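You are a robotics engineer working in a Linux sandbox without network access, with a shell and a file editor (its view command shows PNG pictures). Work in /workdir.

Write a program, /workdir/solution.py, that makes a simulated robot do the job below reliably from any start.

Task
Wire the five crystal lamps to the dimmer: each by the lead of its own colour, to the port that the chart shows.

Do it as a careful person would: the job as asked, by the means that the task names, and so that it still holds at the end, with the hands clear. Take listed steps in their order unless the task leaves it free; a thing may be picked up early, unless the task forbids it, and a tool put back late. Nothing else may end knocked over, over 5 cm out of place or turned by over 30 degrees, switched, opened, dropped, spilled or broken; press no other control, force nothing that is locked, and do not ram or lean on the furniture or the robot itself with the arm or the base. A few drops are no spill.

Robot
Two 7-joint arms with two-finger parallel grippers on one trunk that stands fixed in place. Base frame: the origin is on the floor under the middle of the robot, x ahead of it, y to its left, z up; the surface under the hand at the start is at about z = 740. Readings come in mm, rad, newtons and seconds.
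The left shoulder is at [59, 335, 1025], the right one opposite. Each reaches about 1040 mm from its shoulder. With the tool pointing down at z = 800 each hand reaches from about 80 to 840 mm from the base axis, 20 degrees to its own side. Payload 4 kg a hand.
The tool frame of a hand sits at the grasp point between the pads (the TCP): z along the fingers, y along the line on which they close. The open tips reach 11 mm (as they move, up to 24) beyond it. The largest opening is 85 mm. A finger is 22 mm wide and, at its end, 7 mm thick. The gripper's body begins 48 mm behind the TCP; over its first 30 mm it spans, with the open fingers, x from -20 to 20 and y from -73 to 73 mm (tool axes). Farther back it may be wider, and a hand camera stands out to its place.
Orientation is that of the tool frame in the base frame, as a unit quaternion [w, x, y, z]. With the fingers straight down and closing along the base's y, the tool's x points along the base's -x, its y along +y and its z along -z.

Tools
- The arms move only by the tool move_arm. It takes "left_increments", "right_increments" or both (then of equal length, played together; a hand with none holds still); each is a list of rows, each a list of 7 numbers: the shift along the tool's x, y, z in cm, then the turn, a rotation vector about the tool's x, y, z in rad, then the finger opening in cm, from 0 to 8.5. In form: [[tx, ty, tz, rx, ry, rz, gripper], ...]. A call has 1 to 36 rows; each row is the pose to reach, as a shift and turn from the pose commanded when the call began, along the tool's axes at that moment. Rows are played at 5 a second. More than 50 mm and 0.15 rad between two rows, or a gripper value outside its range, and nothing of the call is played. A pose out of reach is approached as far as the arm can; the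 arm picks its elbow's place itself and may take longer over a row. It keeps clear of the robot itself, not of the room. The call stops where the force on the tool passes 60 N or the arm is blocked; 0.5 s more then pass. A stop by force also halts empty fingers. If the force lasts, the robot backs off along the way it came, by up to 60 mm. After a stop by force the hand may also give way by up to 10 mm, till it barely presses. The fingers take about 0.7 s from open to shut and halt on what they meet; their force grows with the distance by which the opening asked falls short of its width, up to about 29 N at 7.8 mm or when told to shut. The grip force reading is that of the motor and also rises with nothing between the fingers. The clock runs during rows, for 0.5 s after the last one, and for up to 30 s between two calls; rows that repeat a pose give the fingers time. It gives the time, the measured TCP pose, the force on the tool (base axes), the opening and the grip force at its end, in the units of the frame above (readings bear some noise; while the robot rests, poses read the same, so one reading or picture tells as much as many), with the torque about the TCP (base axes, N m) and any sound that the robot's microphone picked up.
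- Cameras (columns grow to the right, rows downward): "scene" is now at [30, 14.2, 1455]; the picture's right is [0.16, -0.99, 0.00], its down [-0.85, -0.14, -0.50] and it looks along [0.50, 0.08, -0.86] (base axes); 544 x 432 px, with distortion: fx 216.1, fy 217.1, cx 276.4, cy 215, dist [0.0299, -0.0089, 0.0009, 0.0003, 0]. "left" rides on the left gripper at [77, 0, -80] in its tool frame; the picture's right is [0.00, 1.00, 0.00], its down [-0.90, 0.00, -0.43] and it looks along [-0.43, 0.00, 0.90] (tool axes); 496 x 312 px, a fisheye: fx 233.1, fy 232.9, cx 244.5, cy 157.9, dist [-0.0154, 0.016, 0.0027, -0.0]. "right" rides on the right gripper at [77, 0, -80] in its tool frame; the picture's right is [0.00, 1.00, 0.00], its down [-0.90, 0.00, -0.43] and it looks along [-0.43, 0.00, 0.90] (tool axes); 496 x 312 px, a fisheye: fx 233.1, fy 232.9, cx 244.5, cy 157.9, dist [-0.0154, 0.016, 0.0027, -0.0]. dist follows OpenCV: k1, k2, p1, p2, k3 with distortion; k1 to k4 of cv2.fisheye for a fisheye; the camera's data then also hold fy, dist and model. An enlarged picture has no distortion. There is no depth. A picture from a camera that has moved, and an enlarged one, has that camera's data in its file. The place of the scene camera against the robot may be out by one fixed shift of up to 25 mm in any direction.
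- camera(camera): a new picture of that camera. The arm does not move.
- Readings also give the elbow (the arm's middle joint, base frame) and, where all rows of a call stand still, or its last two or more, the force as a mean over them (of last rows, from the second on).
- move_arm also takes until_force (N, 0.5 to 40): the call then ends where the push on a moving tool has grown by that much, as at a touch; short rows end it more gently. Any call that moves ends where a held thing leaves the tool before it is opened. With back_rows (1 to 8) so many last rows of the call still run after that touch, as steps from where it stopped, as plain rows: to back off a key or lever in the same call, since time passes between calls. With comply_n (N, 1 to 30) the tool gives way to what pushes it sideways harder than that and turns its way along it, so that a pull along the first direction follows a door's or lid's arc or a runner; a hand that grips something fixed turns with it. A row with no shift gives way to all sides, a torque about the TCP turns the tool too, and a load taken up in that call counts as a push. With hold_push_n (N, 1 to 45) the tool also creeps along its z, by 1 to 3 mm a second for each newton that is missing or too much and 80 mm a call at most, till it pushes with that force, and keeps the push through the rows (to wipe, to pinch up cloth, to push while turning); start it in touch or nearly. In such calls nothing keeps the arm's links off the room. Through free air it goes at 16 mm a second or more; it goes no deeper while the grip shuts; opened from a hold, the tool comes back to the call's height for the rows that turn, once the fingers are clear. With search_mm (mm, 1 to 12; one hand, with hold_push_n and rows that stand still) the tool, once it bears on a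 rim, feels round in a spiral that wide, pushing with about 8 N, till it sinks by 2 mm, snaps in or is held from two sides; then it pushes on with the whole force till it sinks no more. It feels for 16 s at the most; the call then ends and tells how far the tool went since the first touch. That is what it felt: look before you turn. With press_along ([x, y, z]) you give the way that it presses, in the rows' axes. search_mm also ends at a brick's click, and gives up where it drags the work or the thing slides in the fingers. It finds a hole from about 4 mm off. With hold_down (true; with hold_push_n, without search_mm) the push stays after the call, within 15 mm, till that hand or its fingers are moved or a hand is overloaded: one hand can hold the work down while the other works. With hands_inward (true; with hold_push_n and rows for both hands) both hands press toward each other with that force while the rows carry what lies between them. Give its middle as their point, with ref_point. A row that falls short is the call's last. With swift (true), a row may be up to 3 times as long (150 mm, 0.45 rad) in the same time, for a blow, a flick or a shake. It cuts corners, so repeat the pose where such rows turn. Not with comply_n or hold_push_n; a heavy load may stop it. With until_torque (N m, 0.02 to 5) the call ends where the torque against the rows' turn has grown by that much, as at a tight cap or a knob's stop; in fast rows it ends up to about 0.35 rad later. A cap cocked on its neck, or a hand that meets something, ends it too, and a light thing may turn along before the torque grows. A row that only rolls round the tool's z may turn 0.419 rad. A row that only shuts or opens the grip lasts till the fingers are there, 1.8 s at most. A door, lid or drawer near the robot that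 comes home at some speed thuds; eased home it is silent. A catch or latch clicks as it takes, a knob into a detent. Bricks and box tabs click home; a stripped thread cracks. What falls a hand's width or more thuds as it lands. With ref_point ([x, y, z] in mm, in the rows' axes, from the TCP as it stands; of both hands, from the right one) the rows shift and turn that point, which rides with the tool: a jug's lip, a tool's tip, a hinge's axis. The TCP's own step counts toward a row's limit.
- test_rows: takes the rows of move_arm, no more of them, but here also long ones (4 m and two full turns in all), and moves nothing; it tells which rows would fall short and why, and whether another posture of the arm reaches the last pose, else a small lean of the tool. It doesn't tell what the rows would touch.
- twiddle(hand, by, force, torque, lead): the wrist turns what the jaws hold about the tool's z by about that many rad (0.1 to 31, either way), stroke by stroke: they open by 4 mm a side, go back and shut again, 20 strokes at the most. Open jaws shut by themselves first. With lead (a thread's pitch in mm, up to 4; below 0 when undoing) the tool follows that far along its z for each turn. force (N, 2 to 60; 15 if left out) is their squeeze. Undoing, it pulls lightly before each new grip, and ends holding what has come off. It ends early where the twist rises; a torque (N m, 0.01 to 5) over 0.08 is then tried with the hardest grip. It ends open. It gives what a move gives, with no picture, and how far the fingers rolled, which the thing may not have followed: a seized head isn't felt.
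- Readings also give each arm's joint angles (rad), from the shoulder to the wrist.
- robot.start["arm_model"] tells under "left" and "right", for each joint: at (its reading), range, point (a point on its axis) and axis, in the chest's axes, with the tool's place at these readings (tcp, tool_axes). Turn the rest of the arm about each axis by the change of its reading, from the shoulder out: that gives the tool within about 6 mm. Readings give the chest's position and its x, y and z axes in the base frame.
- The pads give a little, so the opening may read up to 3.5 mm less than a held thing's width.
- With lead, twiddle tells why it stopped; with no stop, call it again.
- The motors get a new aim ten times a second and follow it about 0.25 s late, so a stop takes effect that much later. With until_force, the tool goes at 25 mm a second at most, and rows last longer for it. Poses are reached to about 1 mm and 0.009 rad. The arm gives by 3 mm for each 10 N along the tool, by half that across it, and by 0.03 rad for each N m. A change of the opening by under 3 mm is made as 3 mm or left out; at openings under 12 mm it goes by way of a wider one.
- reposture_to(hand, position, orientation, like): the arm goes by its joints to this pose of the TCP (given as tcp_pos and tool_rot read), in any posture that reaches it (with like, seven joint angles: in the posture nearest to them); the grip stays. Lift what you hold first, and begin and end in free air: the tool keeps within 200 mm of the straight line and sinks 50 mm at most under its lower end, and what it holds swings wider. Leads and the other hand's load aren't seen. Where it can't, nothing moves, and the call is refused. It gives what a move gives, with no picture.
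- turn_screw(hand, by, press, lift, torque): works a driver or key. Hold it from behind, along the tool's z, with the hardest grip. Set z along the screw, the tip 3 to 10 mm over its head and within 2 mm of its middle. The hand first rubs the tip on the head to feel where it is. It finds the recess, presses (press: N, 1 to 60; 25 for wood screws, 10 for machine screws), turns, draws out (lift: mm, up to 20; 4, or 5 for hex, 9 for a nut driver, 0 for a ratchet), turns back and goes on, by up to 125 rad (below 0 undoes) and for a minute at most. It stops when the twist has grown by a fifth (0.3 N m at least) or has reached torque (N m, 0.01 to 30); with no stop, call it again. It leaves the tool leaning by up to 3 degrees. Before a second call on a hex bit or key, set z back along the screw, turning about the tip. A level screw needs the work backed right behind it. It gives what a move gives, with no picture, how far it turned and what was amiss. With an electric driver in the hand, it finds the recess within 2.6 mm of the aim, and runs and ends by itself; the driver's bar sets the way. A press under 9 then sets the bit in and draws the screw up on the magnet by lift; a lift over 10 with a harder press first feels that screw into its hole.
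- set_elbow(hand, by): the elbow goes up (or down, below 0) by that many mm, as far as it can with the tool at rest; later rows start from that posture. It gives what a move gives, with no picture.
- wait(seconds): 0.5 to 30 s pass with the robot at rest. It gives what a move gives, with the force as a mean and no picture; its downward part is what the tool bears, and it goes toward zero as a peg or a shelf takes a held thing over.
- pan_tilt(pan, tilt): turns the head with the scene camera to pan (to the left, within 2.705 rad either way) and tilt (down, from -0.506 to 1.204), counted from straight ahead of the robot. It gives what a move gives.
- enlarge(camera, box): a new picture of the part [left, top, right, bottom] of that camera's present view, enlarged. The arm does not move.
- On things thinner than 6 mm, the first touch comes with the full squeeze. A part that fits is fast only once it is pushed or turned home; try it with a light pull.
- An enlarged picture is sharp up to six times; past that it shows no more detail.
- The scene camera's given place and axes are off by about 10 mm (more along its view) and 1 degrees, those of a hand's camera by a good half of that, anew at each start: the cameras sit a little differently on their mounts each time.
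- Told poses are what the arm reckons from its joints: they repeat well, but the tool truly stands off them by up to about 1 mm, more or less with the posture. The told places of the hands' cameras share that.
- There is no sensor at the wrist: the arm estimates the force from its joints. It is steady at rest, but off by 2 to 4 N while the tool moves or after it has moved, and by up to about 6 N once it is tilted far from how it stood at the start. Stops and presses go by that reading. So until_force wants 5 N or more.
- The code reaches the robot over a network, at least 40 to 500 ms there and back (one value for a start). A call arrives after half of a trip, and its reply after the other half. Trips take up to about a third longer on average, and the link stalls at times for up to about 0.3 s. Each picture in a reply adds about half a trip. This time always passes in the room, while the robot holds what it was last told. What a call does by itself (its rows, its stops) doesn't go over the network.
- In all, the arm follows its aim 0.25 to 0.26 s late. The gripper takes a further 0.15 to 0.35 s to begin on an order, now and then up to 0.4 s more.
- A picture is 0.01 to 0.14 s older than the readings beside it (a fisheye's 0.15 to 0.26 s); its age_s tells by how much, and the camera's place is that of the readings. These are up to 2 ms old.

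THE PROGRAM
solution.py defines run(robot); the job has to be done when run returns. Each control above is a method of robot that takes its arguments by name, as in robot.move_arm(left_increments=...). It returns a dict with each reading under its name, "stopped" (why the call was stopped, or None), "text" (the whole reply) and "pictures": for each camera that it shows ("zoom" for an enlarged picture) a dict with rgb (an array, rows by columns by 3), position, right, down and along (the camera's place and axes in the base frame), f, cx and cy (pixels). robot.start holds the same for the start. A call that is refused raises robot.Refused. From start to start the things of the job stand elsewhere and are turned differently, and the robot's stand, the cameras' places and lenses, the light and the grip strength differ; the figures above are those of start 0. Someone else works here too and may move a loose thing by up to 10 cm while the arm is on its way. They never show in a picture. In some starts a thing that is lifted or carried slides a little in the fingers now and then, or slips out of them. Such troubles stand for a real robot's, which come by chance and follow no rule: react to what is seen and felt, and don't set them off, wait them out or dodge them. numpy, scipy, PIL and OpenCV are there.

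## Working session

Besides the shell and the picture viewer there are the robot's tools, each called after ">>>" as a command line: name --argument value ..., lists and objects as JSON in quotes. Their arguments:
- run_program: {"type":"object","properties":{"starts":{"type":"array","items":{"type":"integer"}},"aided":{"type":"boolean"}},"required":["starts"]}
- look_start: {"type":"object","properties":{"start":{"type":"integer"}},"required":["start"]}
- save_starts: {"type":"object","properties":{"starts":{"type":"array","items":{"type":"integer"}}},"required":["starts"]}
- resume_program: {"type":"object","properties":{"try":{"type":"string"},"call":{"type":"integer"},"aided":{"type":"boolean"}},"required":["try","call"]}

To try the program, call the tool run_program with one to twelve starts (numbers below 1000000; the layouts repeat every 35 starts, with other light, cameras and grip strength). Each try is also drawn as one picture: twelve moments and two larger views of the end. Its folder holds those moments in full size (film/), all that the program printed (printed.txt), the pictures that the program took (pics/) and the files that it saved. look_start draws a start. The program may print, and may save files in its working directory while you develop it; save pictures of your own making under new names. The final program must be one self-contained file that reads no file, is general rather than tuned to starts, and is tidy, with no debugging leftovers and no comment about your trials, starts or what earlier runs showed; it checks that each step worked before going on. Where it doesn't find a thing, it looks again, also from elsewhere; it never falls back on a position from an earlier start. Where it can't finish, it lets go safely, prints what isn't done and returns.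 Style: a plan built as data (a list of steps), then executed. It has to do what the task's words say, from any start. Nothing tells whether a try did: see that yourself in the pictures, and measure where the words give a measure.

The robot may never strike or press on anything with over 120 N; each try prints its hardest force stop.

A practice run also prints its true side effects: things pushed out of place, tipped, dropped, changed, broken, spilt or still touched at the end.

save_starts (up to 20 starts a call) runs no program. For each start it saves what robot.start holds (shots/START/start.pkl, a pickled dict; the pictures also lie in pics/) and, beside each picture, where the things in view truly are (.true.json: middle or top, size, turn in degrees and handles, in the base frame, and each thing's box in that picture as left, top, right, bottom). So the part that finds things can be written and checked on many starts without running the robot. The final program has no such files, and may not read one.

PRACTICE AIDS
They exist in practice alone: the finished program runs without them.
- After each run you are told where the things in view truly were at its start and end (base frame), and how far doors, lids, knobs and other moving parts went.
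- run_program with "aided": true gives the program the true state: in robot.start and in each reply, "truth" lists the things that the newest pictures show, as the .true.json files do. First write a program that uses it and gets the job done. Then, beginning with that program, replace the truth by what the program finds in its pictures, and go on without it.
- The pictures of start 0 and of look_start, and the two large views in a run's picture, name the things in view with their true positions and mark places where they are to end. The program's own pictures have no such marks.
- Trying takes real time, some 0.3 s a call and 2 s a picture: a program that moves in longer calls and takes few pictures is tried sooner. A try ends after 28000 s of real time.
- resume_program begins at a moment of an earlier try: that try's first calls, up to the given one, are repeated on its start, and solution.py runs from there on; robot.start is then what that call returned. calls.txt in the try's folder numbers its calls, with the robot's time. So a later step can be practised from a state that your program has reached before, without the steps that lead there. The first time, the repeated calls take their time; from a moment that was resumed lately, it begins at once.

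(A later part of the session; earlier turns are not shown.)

```bash
cd /workdir; cat src/f_hand.py src/g_scene.py
```

```text
# ---------------------------------------------------------------------------------- gripping and pushing

@dataclass(frozen=True)
class Grip:
    """How a hand takes a plug or a cord: firmly, lightly with its very tips, or by the cord.

    `tilt` and `turn` are the hand's, `rise` is the height of its fingertips over the table, `ahead` tells
    how far before the plug's middle they hold it, and `roll` turns the hand about the plug's axis.
    """
    hand: str
    tilt: float
    kind: str = "firm"
    turn: float = 0.0
    rise: float = -0.7
    ahead: float = -1.0
    roll: float = 0.0

    @property
    def opening(self):
        return (17.0 if self.kind == "cord" else 23.0) + 25 * abs(np.sin(self.turn))

    @property
    def forward(self):
        return np.cos(self.turn) > 0

    @property
    def lift(self):
        return (0.6 * CARRY if self.kind == "cord" else CARRY) * UP

    def lightly(self):
        return Grip(self.hand, self.tilt, "light", self.turn, rise=4.5)

    def pose(self, plug):
        axes = tool_axes(plug.yaw + self.turn, self.tilt, self.roll)
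        height = FINGERTIP * np.cos(self.tilt) + FINGER_WIDTH / 2 * np.sin(self.tilt) + self.rise - PLUG_RADIUS
        return plug.centre + self.ahead * plug.axis - height / np.cos(self.tilt) * axes[:, 2], axes

    def among(self, pushers):
        """This grip, rolled like the first of these that has its hand and tilt; None if there is none."""
        return next((replace(self, roll=other.roll) for other in pushers
                     if self.forward and (other.hand, other.tilt) == (self.hand, self.tilt)), None)

    def held(self, position, axes):
        """The plug that this grip holds when the hand is at this pose."""
        plug = Plug(np.zeros(3), heading(np.arctan2(-axes[0, 1], axes[1, 1]) - self.turn))
        return replace(plug, centre=position - self.pose(plug)[0])


@dataclass
class End:
    """One end of a connection: the lead's colour, and the dimmer's port or, with None, the lamp."""
    colour: str
    port: int = None
    plugged: bool = False            # the plug sits in the socket
    home: bool = False               # and it was heard to snap

    def __str__(self):
        return f"the {self.colour} lead in " + (f"port {self.port}" if self.port else "its lamp")


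class Push:
    """Moves of a hand with a plug in the axes of a socket: ahead, left and up from where the plug is at `seat`.

    The arm gives by about 0.6 mm for each newton, so how far it lags behind its aim tells how hard it pushes.
    """

    def __init__(self, rig, grip, seat, steadied):
        self.rig, self.hand, self.frame = rig, grip.hand, seat.frame
        self.origin, self.nose = grip.pose(seat), seat.centre + SEATED * seat.axis
        self.unloaded = self.frame @ rig.force(self.hand)
        self.bearing = 2.0 if steadied else BEARING
        rig.heard.discard("snap")

    @property
    def snapped(self):
        return "snap" in self.rig.heard

    @property
    def place(self):
        return self.frame @ (self.rig.pose(self.hand)[0] - self.origin[0])

    @property
    def depth(self):
        return float(self.place[0])

    @property
    def load(self):
        return self.frame @ self.rig.force(self.hand) - self.unloaded

    def through(self, *points, nod=0.0, **options):
        origin = turned(self.origin, self.nose, nod * self.frame[1])
        reply = self.rig.move(self.hand, *[shifted(origin, np.array(point) @ self.frame) for point in points], **options)
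        note("   to", np.array(points[-1], float), self.place, self.load, "SNAP" * self.snapped)  #dev
        if reply["stopped"]:
            raise Trouble(f"the push was stopped: {reply['stopped']}")

    def touch(self, up):
        """Creep ahead until the pin bears lightly. Returns the depth at which it does."""
        self.through((-17, 0, up), (-13, 0, up))
        self.rig.aim[self.hand] = self.rig.pose(self.hand)
        self.unloaded = self.frame @ self.rig.force(self.hand)
        for aim in np.arange(-8.0, 7.0, 1.5):
            self.through((aim, 0, up))
            if self.snapped or aim - self.depth > 2.0:
                return self.depth
        raise Trouble("the pin met nothing")

    def enter(self, up):
        """Circle the pin under a light push. Returns the depth of the socket's mouth if the pin sinks in."""
        mouth = self.touch(up)
        if not self.snapped:
            spiral = np.column_stack([np.linspace(2.5, 6.5, 16), np.tile(circle(4.5, 8), (2, 1))])
            self.through(*spiral + [mouth, 0, up + 0.5], (mouth + 6.5, 0, up + 0.3))
        return mouth if self.snapped or self.depth > mouth + 1.0 else None

    def press(self, aim, up, thrust):
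        """Push with up to 16 N step by step, then thrust: under a slow, hard push a plug creeps in the fingers.

        Bearing down on the plug keeps a fixture that no hand steadies from sliding.
        """
        left, bear, deepest = 0.0, 0.0, self.depth + 8
        while not self.snapped and aim - self.depth < 9 and self.depth < deepest:
            back, aside, lift = self.load
            bear = np.clip(0.9 * (-back - 4), 0, self.bearing)
            aim, left, up = aim + 1.3, left + 0.5 * aside, up - np.clip(0.7 * (bear - lift), -2, 3)
            self.through((aim, left, up), nod=0.0025 * bear)
        if thrust and not self.snapped:
            self.through((aim + thrust, left, up - 0.15 * bear), nod=0.0025 * bear)
        self.rig.move(self.hand, shifted(self.rig.pose(self.hand), -self.frame[0]), rest=1)

    def sticks(self):
        """Whether the plug resists a light pull. A fixture that has slid is drawn back to its place by it."""
        depth, left, up = self.place
        depth = depth if depth < 7 else 0.0
        self.through((depth - 6.5, left, up), step=6)
        stuck = self.depth > depth - 2.5
        self.through(self.place if stuck else (depth - 20, left, up))
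        return stuck

    def take_hold(self):
        """Grip a half inserted plug anew, well clear of the socket's face. Let go, it droops a little."""
        depth, left, _ = self.place
        self.rig.move(self.hand, opening=CAGE)
        self.through((min(depth, -4.0), left, 0.0), nod=-0.05)
        self.rig.move(self.hand, opening=0.0)

    def insert(self):
        """Feel for the socket, and press until the plug snaps. Returns whether it is in the socket."""
        for up in (0.3, 3.0, -2.4):
            mouth = self.enter(up)
            if mouth is not None:
                break
        else:
            return False
        self.press(mouth + 6.5, up, 10.0)
        for thrust in (13.0, 16.0, 19.0):
            if self.snapped or not self.sticks():
                return self.snapped
            note("  AGAIN", self.place)  #dev
            self.take_hold()
            self.press(self.depth, 0.0, thrust)
        return self.snapped or self.sticks()


# ---------------------------------------------------------------------------------- the workplace

def resting(hand):
    """The pose in which a hand is out of the head camera's view."""
    return np.array([380.0, 480.0 * SIDE[hand], 1030.0]), tool_axes(0.75 * SIDE[hand])


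class Workplace:
    """Where the dimmer and the lamps stand, which plugs are home, and how the hands get about between them."""

    def __init__(self, robot):
        self.rig = Rig(robot)
        self.dimmer, self.pattern, self.lamps, self.ends = None, None, {}, []

    # -- room to move

    @property
    def fixtures(self):
        return [fixture for fixture in (self.dimmer, *self.lamps.values()) if fixture]

    def fixture(self, end):
        return self.dimmer if end.port else self.lamps[end.colour]

    def seat(self, end, back=0.0):
        """The plug of this end when it is home, or so far back from there."""
        fixture = self.fixture(end)
        axis = heading(fixture.yaw)
        return Plug(fixture.socket(end.port or 3) - (SEATED + back) * axis, axis)

    def clearance(self, hand, poses, opening, skip=None, beside=()):
        """The least gap between a hand at these poses and the dimmer, the lamps and the plugs in them.

        `skip` is a fixture to leave out, and `beside` are poses of the other hand to keep clear of as well.
        """
        centres, radii = self.rig.balls(hand, poses, opening)
        balls = [(self.seat(end, back).centre, PLUG_RADIUS) for end in self.ends for back in (-5, 10, 22)
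                 if end.plugged and self.fixture(end) is not skip]
        balls += zip(*self.rig.balls(OTHER[hand], beside, 22)) if beside else []
        gaps = [fixture.distance(centres) for fixture in self.fixtures if fixture is not skip]
        gaps += [np.linalg.norm(centres - centre, axis=1) - radius for centre, radius in balls]
        return min([(gap - radii).min() for gap in gaps], default=100.0)

    def can_take(self, grip, plug, heights=(0.0, HOVER)):
        """Whether the arm reaches this grip's pose at these heights, with its wrist in range and the hand clear."""
        poses = [shifted(grip.pose(plug), height * UP) for height in heights]
        return (all(self.rig.reaches(grip.hand, pose) for pose in poses)
                and self.clearance(grip.hand, poses, grip.opening) > 1)

    def route(self, hand, pose, opening):
        """The shortest way to a pose that keeps clear of things, or else the clearest; and its least gap."""
        rig, start = self.rig, self.rig.aim[hand]
        gap = partial(self.clearance, hand, opening=opening, beside=[rig.aim[OTHER[hand]]])
        needed, best = min(15, gap([start, pose]) - 1), (-np.inf, None)
        detours = [(-back, 0, 0) for back in (0, 30, 60, 100, 150, 200)] + [(0, 0, 70), (0, 0, 140), (-60, 0, 140)]
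        detours += [(-40, 60 * SIDE[hand], up) for up in (40, 140)]
        for pair in sorted(product(detours, repeat=2), key=lambda pair: np.abs(pair).sum(0) @ [1, 2, 2]):
            way = [shifted(end, detour) for end, detour in zip((start, pose), pair) if any(detour)]
            way = [(rig.within_reach(hand, *corner), corner[1]) for corner in way] + [pose]
            best = max(best, (gap(between(start, way, 15)), way), key=lambda option: option[0])
            if best[0] > needed:
                break
        return best[1], best[0]

    def go(self, hand, pose, opening=None, **options):
        way, gap = self.route(hand, pose, max(self.rig.width(hand), opening or 0))
        if gap < 3: note("  TIGHT", hand, gap, len(way))  #dev
        self.rig.travel(hand, *way, opening=opening, **options)

    def carry(self, hand, pose):
        """Go to a pose slowly enough to feel it when a lead catches on something."""
        self.go(hand, pose, until_force=SNAG_FORCE, rest=1)

    def rise(self, hand):
        """Lift an empty hand out of the leads' reach. If a cord has caught on it, go back down and sidestep."""
        rig, (start, axes) = self.rig, self.rig.aim[hand]
        for step in ([0, 0, 0], [-45, 0, 0], [0, 45, 0], [0, -45, 0], [-90, 0, 0]):
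            low = rig.within_reach(hand, at_height(start + step, max(start[2], 825.0)), axes), axes
            high = rig.within_reach(hand, at_height(low[0] - [60, 0, 0], 1000.0), axes), axes
            if any(step) and self.clearance(hand, [low], 30) < 3:
                continue
            if not rig.move(hand, low, high, until_force=1.5 * SNAG_FORCE)["stopped"]:
                return
            note("  RISE", rig.reading["stopped"][:60], rig.pose(hand)[0], rig.force(hand))  #dev
            position = rig.aim[hand][0]
            rig.move(hand, (at_height(position, max(start[2], position[2] - 80)), axes), until_force=2.5 * SNAG_FORCE)
        raise Trouble(f"a cord has caught on the {hand} hand")

    def park(self, *hands):
        for hand in hands or HANDS:
            if self.pattern is not None and self.rig.aim[hand][0][2] < 980:
                self.rise(hand)
            if np.linalg.norm(self.rig.aim[hand][0] - resting(hand)[0]) > 5:
                self.go(hand, resting(hand), opening=30.0)

    # -- holding the dimmer

    def holding_pose(self, hand, port, beside):
        """Where this hand best presses on the dimmer's top: near the push, clear of the lamps and the other hand."""
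        options = []
        for ahead, aside, twist, tilt, lean in product((35, 55, 75), range(0, 121, 30), (0, 0.4, 0.8),
                                                       (0.15, 0.3, 0.45), (0, 0.2, 0.4)):
            left = np.clip((3 - port) * PORT_PITCH + SIDE[hand] * aside, -80, 80)
            spot = at_height(self.dimmer.centre + [ahead, left, 0] @ self.dimmer.frame, DIMMER_TOP)
            x, y, _ = spot - self.rig.shoulder[hand]
            axes = tool_axes(np.arctan2(y, x) + SIDE[hand] * twist, tilt, -SIDE[hand] * lean)
            pose = spot - FINGERTIP * axes[:, 2] + abs(axes[2, :2]) @ [FINGER_WIDTH / 2, 7] * UP, axes
            poses = [pose, shifted(pose, 25 * UP)]
            if self.rig.reaches(hand, poses[1]):
                gap = self.clearance(hand, poses, 0, self.dimmer, beside)
                cost = abs(left - (3 - port) * PORT_PITCH) + 100 * np.hypot(tilt, lean) + 20 * twist
                options += [(cost + 4 * max(0, 25 - gap), pose, (gap, ahead, left, twist, tilt, lean))] if gap > 10 else []
        note("  holder", hand, port, min(options, key=lambda option: option[0], default=(0, None, None))[::2])  #dev
        return min(options, key=lambda option: option[0], default=(0, None))[1]

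    @contextmanager
    def steadied(self, end, grip):
        """While the block runs, the free hand presses the dimmer onto the table. Yields whether it does."""
        rig, hand, held = self.rig, OTHER[grip.hand], False
        pose = end.port and self.holding_pose(hand, end.port, [rig.aim[grip.hand], grip.pose(self.seat(end, -5))])
        if not pose or self.route(hand, shifted(pose, 25 * UP), 30)[1] < 5:
            yield False
            return
        try:
            with suppress(Trouble):
                self.go(hand, shifted(pose, 25 * UP), opening=0.0, rest=1)
                rig.move(hand, shifted(pose, -12 * UP), step=10, until_force=8)
                note("  touched", rig.pose(hand)[0] - pose[0], rig.force(hand))  #dev
                if rig.reading["stopped"] and abs(rig.pose(hand)[0][2] - pose[0][2]) < 6:
                    rig.move(hand, shifted(rig.aim[hand], -15 * UP), step=3, rest=1)
                    held = rig.force(hand)[2] > 9
            note("  HELD", held, rig.pose(hand)[0] - pose[0], rig.force(hand))  #dev
            yield held
        finally:
            position, axes = rig.pose(hand)
            rig.move(hand, (at_height(position, max(position[2], pose[0][2] + 25)), axes))
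            self.go(hand, resting(hand), opening=0.0)

    # -- looking with the head

    def tiles(self, along, height=0.0):
        """Three enlarged pictures that together show a strip of the table, the middle one first."""
        self.park()
        x, y, _ = self.dimmer.centre if self.dimmer else (680.0, 0.0, 0.0)
        return [self.rig.look("scene", block(np.array([x, y + aside, TABLE]), 0, along, (-210, 210), (0, height)))
                for aside in (0, 400, -400)]

    def row_tiles(self):
        return self.tiles((-210, 260), 120.0)

    def survey(self):
        """Find the dimmer and the lamps."""
        for pan, tilt in ((0, 0.95), (0.12, 0.85), (-0.12, 1.05), (0, 0.75)):
            self.park()
            self.rig.turn_head(pan, tilt)
            shots = self.row_tiles()
            rough = find_dimmer(shots)
            if rough is None:
                continue
            self.dimmer = refine_dimmer(shots, rough)
            self.lamps = find_lamps(shots, self.dimmer)
            note("survey", self.dimmer, self.lamps)  #dev
            if len(self.lamps) == len(COLOURS):
                return
        raise Trouble("the dimmer and the five lamps were not all found")

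    def study_chart(self):
        """Read from the chart which port each lead belongs in."""
        for width, top in ((300, 400), (450, 480), (220, 360)):
            centre = at_height(self.dimmer.centre, TABLE) + [170, 0, 0]
            chart = read_chart(self.rig.look("scene", block(centre, 0, (-100, 100), (-width, width), (30, top))))
            if chart:
                self.ends = [End(colour, port) for colour in COLOURS for port in (chart[colour], None)]
                return
        raise Trouble("the chart could not be read")

    def track(self, shots):
        """Take note of a dimmer or a lamp that has been moved, and of plugs that have come out."""
        seen = follow_dimmer(shots, self.dimmer, self.pattern)
        if seen is None:
            raise Trouble("the dimmer was not found again")
        if flat_distance(seen.centre, self.dimmer.centre) > 7 or abs(seen.yaw - self.dimmer.yaw) > 0.12:
            note("MOVED dimmer", self.dimmer, seen)  #dev
            self.dimmer = seen
        for end in self.ends:
            plugged = end.plugged and shows_plug(shots, self.seat(end), end.colour)
            if not end.port and not (plugged and end.colour in HUES):
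                plugged = not self.lamps[end.colour].shows_hole(shots)
                if plugged and not (end.plugged and end.colour == "white"):
                    seen = find_lamps(shots, self.dimmer, [end.colour]).get(end.colour)
                    note("MOVED?", end.colour, self.lamps[end.colour], seen)  #dev
                    if seen and flat_distance(seen.centre, self.lamps[end.colour].centre) < 160:
                        self.lamps[end.colour], plugged = seen, False
            if end.plugged and not plugged:
                note("UNDONE", str(end))  #dev
                end.plugged = end.home = False
                self.rig.heard.discard("pop")

    def overview(self):
        shots = self.tiles((-360, 240))
        self.track(shots)
        return Table(shots, self.dimmer, self.fixtures)

    # -- looking with a hand

    def viewpoint(self, hand, fixture, yaw, tilt, roll, distance):
        """A pose from which the hand's camera sees this fixture's face, turned, tilted and rolled so."""
        axes = tool_axes(fixture.yaw + yaw, tilt, roll)
        eye = fixture.centre - distance * axes @ [-0.37, 0, 0.93]
        position = self.rig.within_reach(hand, eye - axes @ self.rig.mount[hand][0], axes)
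        while self.clearance(hand, [(position, axes)], 30) < 20:
            position += [-5, 0, 5]
        return position, axes

    def measure_socket(self, hand, fixture, port=3):
        """Place this fixture by one of its sockets, as the hand's camera sees it. Returns whether it did."""
        socket, half = fixture.socket(port), 100 if fixture.is_dimmer else 60
        shot = self.rig.look(hand, block(fixture.centre, fixture.yaw, (-25, 25), (-half, half), (-30, 40)))
        marks = shot.hit(socket_marks(shot, fixture), SOCKET_Z)
        holes = [hole for hole in marks if flat_distance(hole, socket) < (15 if fixture.is_dimmer else 40)]
        if len(holes) != 1:
            note("  NOHOLE", fixture, marks)  #dev
            return False
        offset, face = (3 - port) * PORT_PITCH, ()
        if fixture.is_dimmer:
            free = [end.port for end in self.ends if end.port and not end.plugged]
            steps = (marks - holes[0]) @ fixture.frame[:2].T
            if any(abs(ahead) < 15 and round(port - left / PORT_PITCH) not in free for ahead, left in steps):
                note("  WRONGROW", steps)  #dev
                return False
            face = (max(-50, -92 - offset), min(50, 92 - offset)), 36
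        yaw = face_heading([shot], holes[0], fixture.yaw + np.arange(-0.24, 0.24, 0.006), *face)
        note("  hole", port, fixture.frame @ (holes[0] - socket), np.degrees([fixture.yaw, yaw]), truth(shot, "dimmer" if fixture.is_dimmer else "lamp"))  #dev
        fixture.centre, fixture.yaw = holes[0] - offset * leftward(yaw), yaw
        return True

    # -- calibration

    def calibrate(self, hand):
        """Find how the hand's camera truly sits, from its fingers and several views of the dimmer's rings."""
        rig, sightings, seam, misfit = self.rig, [], None, np.inf
        views = [(0, 0.45, 0, 300), (0, 0.3, 0, 175), (0.6, 0.3, 0, 190), (0, 0.3, 0.4, 195), (0, 0.7, 0, 185),
                 (0, 0.3, -0.4, 195), (-0.6, 0.3, 0, 190), (0, 0.1, 0, 195)]
        for view in views:
            pose = self.viewpoint(hand, self.dimmer, *view)
            if rig.twist_room(hand, *pose) < -0.1:
                continue
            self.go(hand, pose, opening=0.0, rest=1)
            if seam is None:
                rig.move(hand, rest=2)
                tcp, tool = rig.pose(hand)
                shot = rig.look(hand, tcp + np.array(list(product([11], (-25, 25), (-15, 25)))) @ tool.T)
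                seam = shot, (tcp, tool), finger_seam(shot, (tcp, tool))
            spare = 18 if sightings else 70
            shot = rig.look(hand, block(self.dimmer.centre, self.dimmer.yaw, (-spare, spare), (-80 - spare, 80 + spare)))
            marks = socket_marks(shot, self.dimmer)
            dimmer = self.dimmer if sightings else dimmer_from_row(shot, marks)
            if dimmer is None:
                continue
            sightings += [(shot, port, pixel) for port, pixel in match_ports(shot, marks, dimmer, 16)]
            rig.fix[hand], dimmer, misfit = fit_hand_camera(sightings, dimmer, seam)
            for lamp in self.lamps.values():
                lamp.centre = lamp.centre + dimmer.centre - self.dimmer.centre
            self.dimmer = dimmer
        note("cal", hand, len(sightings), misfit, rig.fix[hand], self.dimmer)  #dev
        self.park(hand)
        if len(sightings) < 20 or misfit > 0.6:
            raise Trouble(f"the {hand} camera could not be calibrated")

    def align_head(self):
        """Correct the head camera's pose, so that it sees the ports and the outer lamps where the hands do."""
        measured = []
        for hand in HANDS:
            colour = max(self.lamps, key=lambda colour: SIDE[hand] * self.lamps[colour].centre[1])
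            lamp = self.lamps[colour]
            self.go(hand, self.viewpoint(hand, lamp, -lamp.yaw, 0.45, 0, 200), opening=0.0, rest=1)
            if self.measure_socket(hand, lamp):
                measured.append(colour)
            self.park(hand)
        shots = self.row_tiles()
        rough = find_dimmer(shots)
        if rough is None:
            raise Trouble("the dimmer was not found again")
        seen = refine_dimmer(shots, rough)
        lamps = find_lamps(shots, seen)
        pairs = [(seen.socket(port), self.dimmer.socket(port)) for port in PORTS]
        pairs += 2 * [(lamps[colour].centre, self.lamps[colour].centre) for colour in measured if colour in lamps]
        sighted, true = np.swapaxes(pairs, 0, 1)
        self.rig.fix["scene"] = fit_head_camera(shots[0], shots[0].project(sighted), true)
        lamps = find_lamps([shot.correct(self.rig.fix["scene"]) for shot in shots], self.dimmer)
        self.lamps.update({colour: lamp for colour, lamp in lamps.items() if colour not in measured})
        self.pattern = top_print(shots, self.dimmer)
        note("head", self.rig.fix["scene"], self.lamps)  #dev
```

```bash
cd /workdir; cat src/h_job.py
```

```text
# ---------------------------------------------------------------------------------- the job

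def dragged(cord, yaws):
    """A cord on the table, drawn by its first point toward each of these headings: how far, and where it lies."""
    links = np.linalg.norm(np.diff(cord, axis=0), axis=1)
    points = np.repeat(cord[:, None], len(yaws), 1)
    for draw in range(10, 221, 10):
        points[0] += [10 * heading(yaw) for yaw in yaws]
        for k, link in enumerate(links):
            step = points[k + 1] - points[k]
            points[k + 1] = points[k] + step * link / np.maximum(link, np.linalg.norm(step, axis=1, keepdims=True))
        if draw >= 50 and draw % 20:
            yield draw, points


class Job(Workplace):
    """Wiring the leads. Each move of a plug begins with a fresh look at the whole table."""

    def __init__(self, robot):
        super().__init__(robot)
        self.failures = []

    def strikes(self, what, place):
        """How often this has failed at about this place."""
        return sum(what == failed and flat_distance(place.centre, point) < 20 for failed, point in self.failures)

    @contextmanager
    def attempt(self, what, place):
        try:
            yield
        except Trouble:
            self.failures.append((what, place.centre.copy()))
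            raise

    def seats(self, colour):
        return [self.seat(end) for end in self.ends if end.colour == colour and end.plugged]

    def open_ends(self, *colours):
        return [end for end in self.ends if end.colour in colours and not end.plugged]

    # -- choosing

    def order(self):
        """The colours in an order in which few leads are drawn from under others or laid over loose plugs."""
        table = self.overview()
        lying = {colour: [plug.centre[1] for plug in table.plugs(colour, [])] for colour in COLOURS}
        covered = {colour: table.crossings(colour) for colour in COLOURS}

        def harm(first, later):
            sockets = [self.seat(end).centre[1] for end in self.open_ends(first)]
            passed = sum(min(span) < y < max(span) for y in lying[later] for span in (sockets, sockets + lying[first]))
            return passed + 6 * (covered[first][later] > covered[later][first])

        harms = {pair: harm(*pair) for pair in permutations(COLOURS, 2)}
        return min(permutations(COLOURS), key=lambda order: sum(harms[pair] for pair in combinations(order, 2)))

    def next_move(self, plugs, ends):
        """Which plug goes to which socket now: so that the lead is not crossed over itself, nor its other plug dragged."""
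        def cost(move):
            plug, end = move
            target = self.seat(end)
            total = 100 * sum(self.strikes(hand, target) for hand in HANDS)
            total += 150 * sum(self.strikes(what, plug) for what in ("look", "firm", "light", "pull"))
            for other, rest in product(plugs, ends):
                if other is not plug and rest is not end:
                    side = np.clip((plug.centre[1] - other.centre[1]) / 40, -1, 1)
                    total += 400 * max(0, -side * np.sign(target.centre[1] - self.seat(rest).centre[1]))
                    total += np.clip(5 * (35 - side * (target.centre[1] - other.centre[1])), 0, 400)
                    total += 0.4 * flat_distance(target.centre, other.centre)
            return total

        return min(product(plugs, ends), key=cost)

    def pushers(self, end):
        """The best grips to push a plug into this end's socket: in reach, upright, and clear of its neighbours.

        At the dimmer, the hand keeps and leans to its own side, which leaves room for the other one.
        """
        costs = {}
        for hand, tilt, roll in product(HANDS, TILTS, (0, 0.2, -0.2, 0.4, -0.4, 0.6, -0.6)):
            grip = Grip(hand, tilt, roll=roll)
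            poses = [grip.pose(self.seat(end, back)) for back in (-12, 10, 30)]
            if self.rig.reaches(hand, poses[0], -0.2):
                gap = self.clearance(hand, poses + [shifted(poses[-1], 34 * UP)], 22, self.fixture(end))
                lean, across = (-0.2 * SIDE[hand], SIDE[hand] * (3 - end.port) < 0) if end.port else (0.0, False)
                costs[grip] = 900 * tilt + 400 * abs(roll - lean) + 15 * max(0, 12 - gap) + 200 * across
        return sorted((grip for grip in costs if costs[grip] < min(costs.values()) + 70), key=costs.get)

    def approach(self, plug, end, hands=HANDS):
        """The best grip with which one of these hands gets at this plug, if any does."""
        ways, seat, pushers = [], self.seat(end), self.pushers(end)
        for hand, tilt, turn in product(hands, TILTS, (0, 0.2, -0.2, 0.4, -0.4, np.pi)):
            grip = Grip(hand, tilt, "firm", turn)
            if self.can_take(grip, plug):
                strain = max(0, 80 + self.rig.overreach(hand, *grip.pose(seat))) + 120 * self.strikes(hand, seat)
                cost = min(strain, 400) if grip.among(pushers) else 900
                ways.append((cost + 900 * tilt + 150 * abs(turn), grip))
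        return min(ways, key=lambda way: way[0], default=(0, None))[1]

    def choose_grip(self, plug, near, grip):
        """The firm grip if nothing is in its way, or a light one above cords that lie beside the plug, or None."""
        options = [(near.in_the_way(plug, grip.opening / 2 + 8) + 50 * self.strikes("firm", plug), grip),
                   (14 + 3 * near.in_the_way(plug, 6) + 50 * self.strikes("light", plug), grip.lightly()),
                   (70 + 100 * self.strikes("pull", plug) - 60 * self.strikes("snag", plug), None)]
        note("  options", [cost for cost, _ in options])  #dev
        return min(options, key=lambda option: option[0])[1]

    # -- picking up

    def hover(self, colour, place, grip):
        """Look at a place on a lead from just above it. Returns the picture and the surroundings."""
        self.go(grip.hand, shifted(grip.pose(place), HOVER * UP), opening=grip.opening, rest=1)
        shot = self.rig.look(grip.hand, block(place.centre, place.yaw, (-70, 55), (-58, 58)))
        return shot, Surroundings(shot, colour, place, self.fixtures)

    def examine(self, colour, plug, grip):
        """Returns how this plug truly lies, and its surroundings."""
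        shot, near = self.hover(colour, plug, grip)
        found = [(score - flat_distance(seen.centre, plug.centre) / 60, seen) for score, seen in spot_plugs(near.view, near.like)]
        if not found:
            raise Trouble(f"the {colour} plug is not where it was seen")
        seen = max(found, key=lambda option: option[0])[1]
        seen, filled = fit_plug(shot, Tones(shot.rgb, shot.scale(plug.centre)).likeness(colour), seen)
        note("examine", colour, grip, "head", plug, "fine", seen, filled, truth(shot, colour, seen))  #dev
        if filled < max(0.45, 0.65 - 0.1 * self.strikes("look", plug)):
            raise Trouble(f"the {colour} plug could not be made out")
        return seen, near

    def holds(self, grip):
        """Whether the opening is that of one plug, or of one cord, between the pads."""
        low, high = (1.2, 4.8) if grip.kind == "cord" else (12.3, 14.8)
        return self.rig.opening[grip.hand] == 0 and low < self.rig.width(grip.hand) < high

    def check_hold(self, colour, grip):
        """See that the plug is between the fingers, with no other cord on it.

        Returns the picture, the grip as it truly is, and how far the plug's nose points down.
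        """
        plug = grip.held(*self.rig.pose(grip.hand))
        shot = self.rig.look(grip.hand, block(plug.centre, plug.yaw, (-40, 45), (-22, 22)))
        shift, pitch = plug_offsets(shot, colour, plug)
        share = min(strange_share(shot, colour, place) for place in (plug, plug.advanced(shift)))
        note("  hold", self.rig.width(grip.hand), share, shift, np.degrees(pitch), truth(shot, colour, plug))  #dev
        if not self.holds(grip) or share > 0.1:
            raise Trouble(f"the {colour} plug does not sit cleanly in the fingers")
        return shot, replace(grip, ahead=grip.ahead - shift), pitch

    def grasp(self, colour, place, grip):
        """Shut the open fingers on a plug or a cord; anew and lightly, if a plug proves to sit askew in them.

        Returns the grip as it was made.
        """
        rig, hand, pose = self.rig, grip.hand, grip.pose(place)
        rig.move(hand, pose, step=8, rest=1, until_force=15)
        if rig.pose(hand)[0][2] - pose[0][2] > (1.4 if grip.kind == "light" else 3):
            note("  high", rig.pose(hand)[0] - pose[0], rig.force(hand), str(rig.reading["stopped"])[:60])  #dev
            raise Trouble("the fingers did not get down to the table")
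        rig.move(hand, opening=0.0)
        note("  shut", grip, rig.width(hand), rig.force(hand), place.frame @ (rig.pose(hand)[0] - pose[0]))  #dev
        rise = grip.rise + rig.pose(hand)[0][2] - pose[0][2]
        made, pitch = replace(grip, turn=0.0 if grip.forward else np.pi, rise=rise), 0.0
        try:
            if not self.holds(grip):
                raise Trouble(f"the {colour} lead was not gripped cleanly")
            if grip.kind != "cord" and grip.forward:
                _, made, pitch = self.check_hold(colour, made)
        except Trouble:
            rig.move(hand, opening=grip.opening)
            raise
        if grip.kind == "firm" and (abs(made.ahead - grip.ahead) > 3.5 or abs(pitch) > 0.045):
            place = made.held(*rig.pose(hand))
            rig.move(hand, opening=CAGE)
            return self.grasp(colour, place, made.lightly())
        return made

    def seize(self, colour, place, grip):
        """Come down from above on a plug or a cord and grasp it. Returns the grip as it was made."""
        self.rig.travel(grip.hand, shifted(grip.pose(place), 40 * UP), opening=grip.opening, until_force=15)
        return self.grasp(colour, place, grip)

    def lift(self, grip, way_out=(0, 0, 0), crossed=False):
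        """Draw what the hand has gripped from under what lies on it, and lift it.

        A plug whose cord is crossed by another is tipped tail down, so that the other slides off its neck.
        """
        rig, hand = self.rig, grip.hand
        up = shifted(rig.aim[hand], 6 * UP)
        out = shifted(up, way_out)
        plug, way = grip.held(*out), [shifted(out, grip.lift - 6 * UP)]
        for pitch, ahead in product((0.8, 0.6, 0.4) if crossed else (), (30, 0)):
            poses = [shifted(turned(out, plug.centre, -pitch * plug.frame[1]), [share * ahead, 0, rise] @ plug.frame)
                     for share, rise in ((0.3, 35), (1, 75))]
            if all(rig.reaches(hand, pose) for pose in poses) and self.clearance(hand, poses, 14) > 8:
                note("  tipped", pitch, ahead)  #dev
                way = poses
                break
        rig.move(hand, up)
        rig.travel(hand, out, *way, until_force=SNAG_FORCE + 1)

    # -- laying down

    def free_spot(self, table, plug, grip, end, takers):
        """A bare place where this grip can lay the plug, and where one of the takers can get at it."""
        own = table.mask[end.colour] & (np.linalg.norm(table.view.points - plug.centre, axis=-1) > 110)
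        room, seat, options = table.room(table.others(end.colour) | own), self.seat(end), []
        centres = at_height(self.dimmer.centre, PLUG_Z) + list(product(range(-230, -39, 12), range(-480, 481, 12), [0]))
        effort = ((0.5 if grip.kind == "firm" else 0.8) * np.linalg.norm(centres - plug.centre, axis=1)
                  + 0.25 * np.linalg.norm(centres - seat.centre, axis=1) + np.maximum(0, (plug.centre - centres) @ plug.axis))
        for home in self.seats(end.colour):
            effort += 3 * np.maximum(0, np.linalg.norm(centres - home.centre, axis=1) - 0.7 * LEAD)
        for what, point in self.failures:
            effort += 150 * (what == end.colour) * (np.linalg.norm(centres - point, axis=1) < 45)
        for yaw in np.unique(np.round(np.r_[-0.4, 0, 0.4, wrap(plug.yaw + np.array([-1.2, -0.6, 0, 0.6, 1.2]))], 1)):
            gaps = table.view.at(room, centres[:, None] + np.outer((-35, -20, -5, 10, 22), heading(yaw))).min(1)
            costs = (effort + 4 * np.maximum(0, 36 - gaps) + 25 * np.maximum(0, 24 - gaps)
                     + 50 * abs(yaw) + 30 * abs(wrap(yaw - plug.yaw)))
            options += [(cost, Plug(centre, heading(yaw))) for cost, centre in zip(costs, centres) if cost < 900]
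        spots = [spot for _, spot in sorted(options, key=lambda option: option[0])]
        for wanted in (takers, []):
            for spot in spots:
                near = [replace(spot, centre=spot.centre + [14, y, 0]) for y in (-15, 15)]
                if self.can_take(grip, spot, (0, CARRY)) and (not wanted or any(
                        all(self.can_take(replace(taker, roll=0.0), place) for place in near) for taker in wanted)):
                    return spot
        return plug

    def lower(self, grip, *spots):
        """Bring what the hand holds down at the first of these spots that its lead lets it get to, or else where it is."""
        rig, hand = self.rig, grip.hand
        for spot in spots:
            with suppress(Trouble), self.attempt("snag", spots[-1]):
                if self.holds(grip):
                    note("  lower", spot, rig.force(hand))  #dev
                    self.carry(hand, shifted(grip.pose(spot), grip.lift))
                break
        if rig.width(hand) > 1:
            below = shifted(grip.pose(grip.held(*rig.aim[hand]).on_table()), 1.5 * UP)
            while self.clearance(hand, [below], grip.opening) < 0:
                below = shifted(below, [-10, 0, 0])
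            rig.move(hand, (at_height(below[0], rig.aim[hand][0][2]), below[1]), below, until_force=1.5 * SNAG_FORCE)

    def lay_down(self, grip, *spots):
        self.lower(grip, *spots)
        self.rig.move(grip.hand, opening=24.0)

    def settle(self, colour, grip, *spots):
        """Press a lightly held plug onto the table until it lies level and deep between the pads. Returns that grip."""
        rig, hand = self.rig, grip.hand
        self.lower(grip, *spots)
        plug = grip.held(*rig.aim[hand])
        if not self.holds(grip) or plug.centre[2] > PLUG_Z + 6:
            raise Trouble(f"the {colour} plug could not be set down")
        firm = replace(grip, kind="firm", rise=0.0)
        pose = firm.pose(plug.on_table())
        for depth in (10, 14, 18):
            rig.move(hand, shifted(pose, -depth * UP), opening=EASED, step=5, rest=1)
            rise = rig.pose(hand)[0][2] - pose[0][2]
            note("  press", depth, plug.frame @ (rig.pose(hand)[0] - pose[0]), rig.force(hand))  #dev
            if rise < 0.7:
                break
        rig.move(hand, (rig.pose(hand)[0], pose[1]), opening=0.0, step=8, rest=2)
        return replace(firm, rise=rise)

    # -- freeing a plug

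    def pulls(self, table, colour, plug):
        """Ways to draw a plug to a bare place by its cord: (cost, grip, place on the cord, where to pull that)."""
        cord = table.trail(colour, plug.centre + 14 * plug.axis)
        others, homes = table.others(colour), self.seats(colour)
        room, inland = table.room(others), table.room(False)
        yaws = np.arange(20) * np.pi / 10
        if len(cord) and table.view.at(inland, cord[:1])[0] < 15:
            # The lead hangs over the table's edge: its plug is farther out than it seems.
            cord = np.concatenate([cord[0] + np.outer(np.arange(130, 0, -1), plug.axis), cord])
        for length in range(48, len(cord) - 15, 12):
            tangent = cord[length - 12] - cord[length + 12]
            place = Plug(cord[length], tangent / np.linalg.norm(tangent))
            gap = table.view.at(room, cord[length - 15:length + 16]).min()
            grips = [Grip(hand, tilt, "cord", turn) for turn, tilt, hand in product((0, np.pi), TILTS, HANDS)]
            grips = list(islice((grip for grip in grips if self.can_take(grip, place)), 3))
            if gap < 7 or not grips or any(flat_distance(place.centre, home.centre) < 90 for home in homes):
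                continue
            for draw, points in dragged(cord[length::-12], yaws):
                axes = (points[-1] - points[-4]) / np.linalg.norm(points[-1] - points[-4], axis=1, keepdims=True)
                spots = points[-1] - 15 * axes
                space = np.min([table.view.at(room, spots + ahead * axes) for ahead in (-25, 0, 20)], 0)
                costs = (0.3 * length + 0.4 * draw + 15 * max(0, 22 - gap) + 300 * self.strikes("cord", place)
                         + 10 * np.maximum(0, 30 - space) + 40 * np.arccos(np.clip(axes[:, 0], -1, 1))
                         + 12 * np.maximum(0, 50 - np.linalg.norm(spots - plug.centre, axis=1))
                         + 3 * np.maximum(0, min(length, 130) - table.view.at(inland, points[0])))
                for home in homes:
                    slack = max(LEAD - length - 80, flat_distance(place.centre, home.centre))
                    costs[np.linalg.norm(points[0] - home.centre, axis=1) > slack] = np.inf
                for k in np.argsort(costs)[:3]:
                    turn = np.clip(wrap(yaws[k] + np.pi - place.yaw), -0.6, 0.6)
                    goal = Plug(points[0, k].copy(), heading(place.yaw + turn))
                    yield from [(costs[k] + 10 * n, grip, place, goal) for n, grip in enumerate(grips) if costs[k] < np.inf]

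    def draw_out(self, table, colour, plug):
        """Pull a plug that can't be gripped where it lies to a bare place."""
        ways = sorted(self.pulls(table, colour, plug), key=lambda way: way[0])
        self.failures.append(("pull", plug.centre.copy()))
        cost, grip, place, goal = next((way for way in ways if self.can_take(way[1], way[3], (0, CARRY))), (None,) * 4)
        note("DRAW", colour, plug, cost, grip, place, goal)  #dev
        if grip is None:
            raise Trouble(f"the {colour} plug can't be got at")
        self.park(*[hand for hand in HANDS if hand != grip.hand])
        with self.attempt("cord", place):
            _, near = self.hover(colour, place, grip)
            cord = near.cord_near(place)
            note("  cord", cord, cord and near.in_the_way(cord, grip.opening / 2 + 8))  #dev
            if (cord is None or not self.can_take(grip, cord)
                    or near.in_the_way(cord, grip.opening / 2 + 8) > 12 * self.strikes("pull", plug)):
                raise Trouble(f"the {colour} cord does not lie free there")
            grip = self.seize(colour, cord, grip)
            self.rig.move(grip.hand, shifted(self.rig.aim[grip.hand], grip.lift), until_force=SNAG_FORCE + 1)
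            self.lay_down(grip, goal, cord)

    # -- plugging in

    def sight_socket(self, end, grip):
        """Measure this end's socket from above, with the plug in the hand, on a line of sight past the fingers."""
        rig, hand, fixture = self.rig, grip.hand, self.fixture(end)
        socket = fixture.socket(end.port or 3)
        side, looks = np.sign(rig.pose(hand)[0][1] - socket[1]) or 1.0, 0
        for up, aside in product((90, 110, 135, 160), (28 * side, -28 * side, 45 * side)):
            position, axes = shifted(grip.pose(self.seat(end, 34)), up * UP + aside * leftward(fixture.yaw))
            position = rig.within_reach(hand, position, axes)
            eye, target = rig.mount[hand][0], (socket - position) @ axes
            _, beside, beyond = eye + (target - eye) * eye[0] / (eye[0] - target[0])
            if looks == 3 or self.clearance(hand, [(position, axes)], 14) < 8 or beyond < FINGERTIP + 8 and abs(beside) < 28:
                continue
            self.carry(hand, (position, axes))
            if not self.holds(grip):
                raise Trouble(f"the {end.colour} plug has slipped out")
            note("  sight", str(end), up, aside, beside, beyond)  #dev
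            if self.measure_socket(hand, fixture, end.port or 3):
                return
            looks += 1
        raise Trouble(f"the socket for {end} is not where it was seen")

    def line_up(self, end, grip):
        """With the plug just before its socket, measure once more where the hole lies. Returns the grip as it is now."""
        fixture = self.fixture(end)
        shot, grip, pitch = self.check_hold(end.colour, grip)
        if abs(pitch) > 0.1 or not -10 < grip.ahead < 4:
            raise Trouble(f"the {end.colour} plug has shifted in the fingers")
        misses = (shot.hit(socket_marks(shot, fixture), SOCKET_Z) - fixture.socket(end.port or 3)) @ fixture.frame.T
        note("  lined", misses, self.rig.force(grip.hand))  #dev
        for miss in misses:
            if np.linalg.norm(miss) < 7:
                fixture.centre = fixture.centre + miss[1] * fixture.frame[1]
                break
        return grip

    def take_stock(self, end, push):
        """Note whether the plug has snapped home, and how far the push has shoved its fixture."""
        end.home |= push.snapped
        end.plugged |= push.snapped
        if end.plugged:
            self.fixture(end).centre += max(0.0, push.depth - 4) * push.frame[0]

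    def plug_in(self, end, grip):
        """Bring the plug to its socket and push it home. The hand lets go if the plug stays in."""
        rig, hand = self.rig, grip.hand
        self.sight_socket(end, grip)
        self.go(hand, shifted(grip.pose(self.seat(end, 30)), 34 * UP), until_force=SNAG_FORCE)
        rig.travel(hand, grip.pose(self.seat(end, 23)), until_force=SNAG_FORCE, rest=1)
        with self.steadied(end, grip) as steadied:
            grip = self.line_up(end, grip)
            push = Push(rig, grip, self.seat(end), steadied)
            try:
                end.plugged = push.insert()
                note("  RESULT", str(end), grip.hand, push.snapped, "depth", push.depth, "stuck", end.plugged, "roll", grip.roll)  #dev
            finally:
                self.take_stock(end, push)
                if end.plugged:
                    rig.move(hand, opening=22.0)
                else:
                    push.through((min(-23, push.depth), 0, 0))

    def press_home(self, end, thrust):
        """Go back to a plug that sits in its socket and push it. Returns whether it snapped."""
        rig, seat, grip = self.rig, self.seat(end, 5), self.pushers(end)[0]
        self.park(OTHER[grip.hand])
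        self.go(grip.hand, shifted(grip.pose(seat), 50 * UP - 10 * seat.axis), opening=22.0)
        rig.travel(grip.hand, shifted(grip.pose(seat), 25 * UP), grip.pose(seat), until_force=SNAG_FORCE)
        with self.steadied(end, grip) as steadied:
            push = Push(rig, grip, self.seat(end), steadied)
            try:
                push.take_hold()
                if self.holds(grip):
                    push.press(push.depth, 0.0, thrust)
            finally:
                self.take_stock(end, push)
                rig.move(grip.hand, opening=22.0)
        self.rise(grip.hand)
        note("PRESSED", str(end), push.snapped)  #dev
        return push.snapped

    # -- whole leads

    def advance(self, table, colour):
        """Bring one loose plug of this lead to a socket, or to a place from which it can be taken there."""
        plugs = table.plugs(colour, self.seats(colour), lambda plug: 0.25 * self.strikes("pull", plug))
        note("loose", colour, plugs)  #dev
        if not plugs:
            raise Trouble(f"no loose {colour} plug was found")
        plug, end = self.next_move(plugs, self.open_ends(colour))
        grip = self.approach(plug, end) if self.strikes("look", plug) <= self.strikes("pull", plug) else None
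        if grip:
            with self.attempt("look", plug):
                seen, near = self.examine(colour, plug, grip)
                if abs(wrap(seen.yaw - plug.yaw)) > 0.6 and self.approach(seen, end, [grip.hand]):
                    seen, near = self.examine(colour, seen, self.approach(seen, end, [grip.hand]))
            plug, grip = seen, self.approach(seen, end, [grip.hand])
        grip = grip and self.choose_grip(plug, near, grip)
        if grip is None:
            return self.draw_out(table, colour, plug)
        with self.attempt(grip.kind, plug):
            grip = self.seize(colour, plug, grip)
        self.deliver(table, plug, end, grip, -near.way_out(plug) * plug.axis)

    def deliver(self, table, plug, end, grip, way_out):
        """Take a gripped plug to its socket if this hand can push it in there, or else to where another can take it."""
        pushers = self.pushers(end)
        self.failures += [(end.colour, plug.centre), (grip.kind, plug.centre)]
        try:
            self.lift(grip, way_out, table.crossed(end.colour, plug))
            if grip.among(pushers):
                if grip.kind == "light":
                    spot = self.free_spot(table, plug, grip, end, [])
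                    note("  retake", spot)  #dev
                    self.failures.append((end.colour, spot.centre))
                    grip = self.settle(end.colour, grip, spot, plug)
                    self.lift(grip)
                self.failures.append((grip.hand, self.seat(end).centre))
                self.plug_in(end, grip.among(pushers))
        except Snag:
            self.failures.append(("snag", plug.centre))
            self.lay_down(grip, plug)
            raise
        finally:
            if self.rig.opening[grip.hand] == 0:
                spot = self.free_spot(table, plug, grip, end, pushers)
                note("  spot", spot)  #dev
                self.lay_down(grip, spot, plug)

    def connect(self, colour):
        """Plug both ends of this lead in."""
        for _ in range(14):
            try:
                if self.open_ends(colour):
                    save_state(self, colour)  #dev
                    table = self.overview()
                    self.advance(table, colour)
            except (Trouble, self.rig.robot.Refused) as trouble:
                note("TROUBLE", trouble)  #dev
                print(f"Looking again: {trouble}")
        if self.open_ends(colour):
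            raise Trouble(f"the {colour} lead is not fully plugged in")

    def inspect(self):
        """Look over all connections, and push the plugs that may not be home: after a pop, it may be any."""
        self.overview()
        for end in self.ends:
            if end.plugged and not end.home:
                self.press_home(end, 14.0)
        if "pop" in self.rig.heard:
            any(self.press_home(end, 0.0) for end in self.ends if end.plugged)
            self.rig.heard.discard("pop")
            self.overview()


# ---------------------------------------------------------------------------------- the plan

@dataclass
class Step:
    name: str
    action: callable
    tries: int = 1
    essential: bool = False


def preparation(job):
    return [Step("find the dimmer and the lamps", job.survey, 2, True),
            Step("read the chart", job.study_chart, 2, True),
            *[Step(f"calibrate the {hand} camera", partial(job.calibrate, hand), 3, True) for hand in HANDS],
            Step("align the head camera", job.align_head, 3, True)]


def wiring(job):
    """All leads, then an inspection; the later rounds only mend what is still or again undone."""
    leads = [Step(f"connect the {colour} lead", partial(job.connect, colour)) for colour in job.order()]
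    return 3 * (leads + [Step("inspect the connections", job.inspect, 2)])


def execute(plan, errors):
    for step in plan:
        for left in reversed(range(step.tries)):
            try:
                step.action()
                break
            except errors as trouble:
                note("STEP", step.name, trouble)  #dev
                print(f"Could not {step.name}: {trouble}")
                if step.essential and not left:
                    raise


def run(robot):
    job, errors = Job(_hook(robot)), (Trouble, robot.Refused)
    try:
        execute(preparation(job), errors)
        execute(wiring(job), errors)
    except errors as trouble:
        print(f"Giving up: {trouble}")
    execute([Step("clear the hands", job.park, 2)], errors)
    undone = [str(end) for end in job.ends if not end.home] if job.ends else ["any of the wiring"]
    print("Not done: " + "; ".join(undone) if undone else "All five lamps are wired.")
    note("END", undone); print(_log["t"], _log["calls"])  #dev
```

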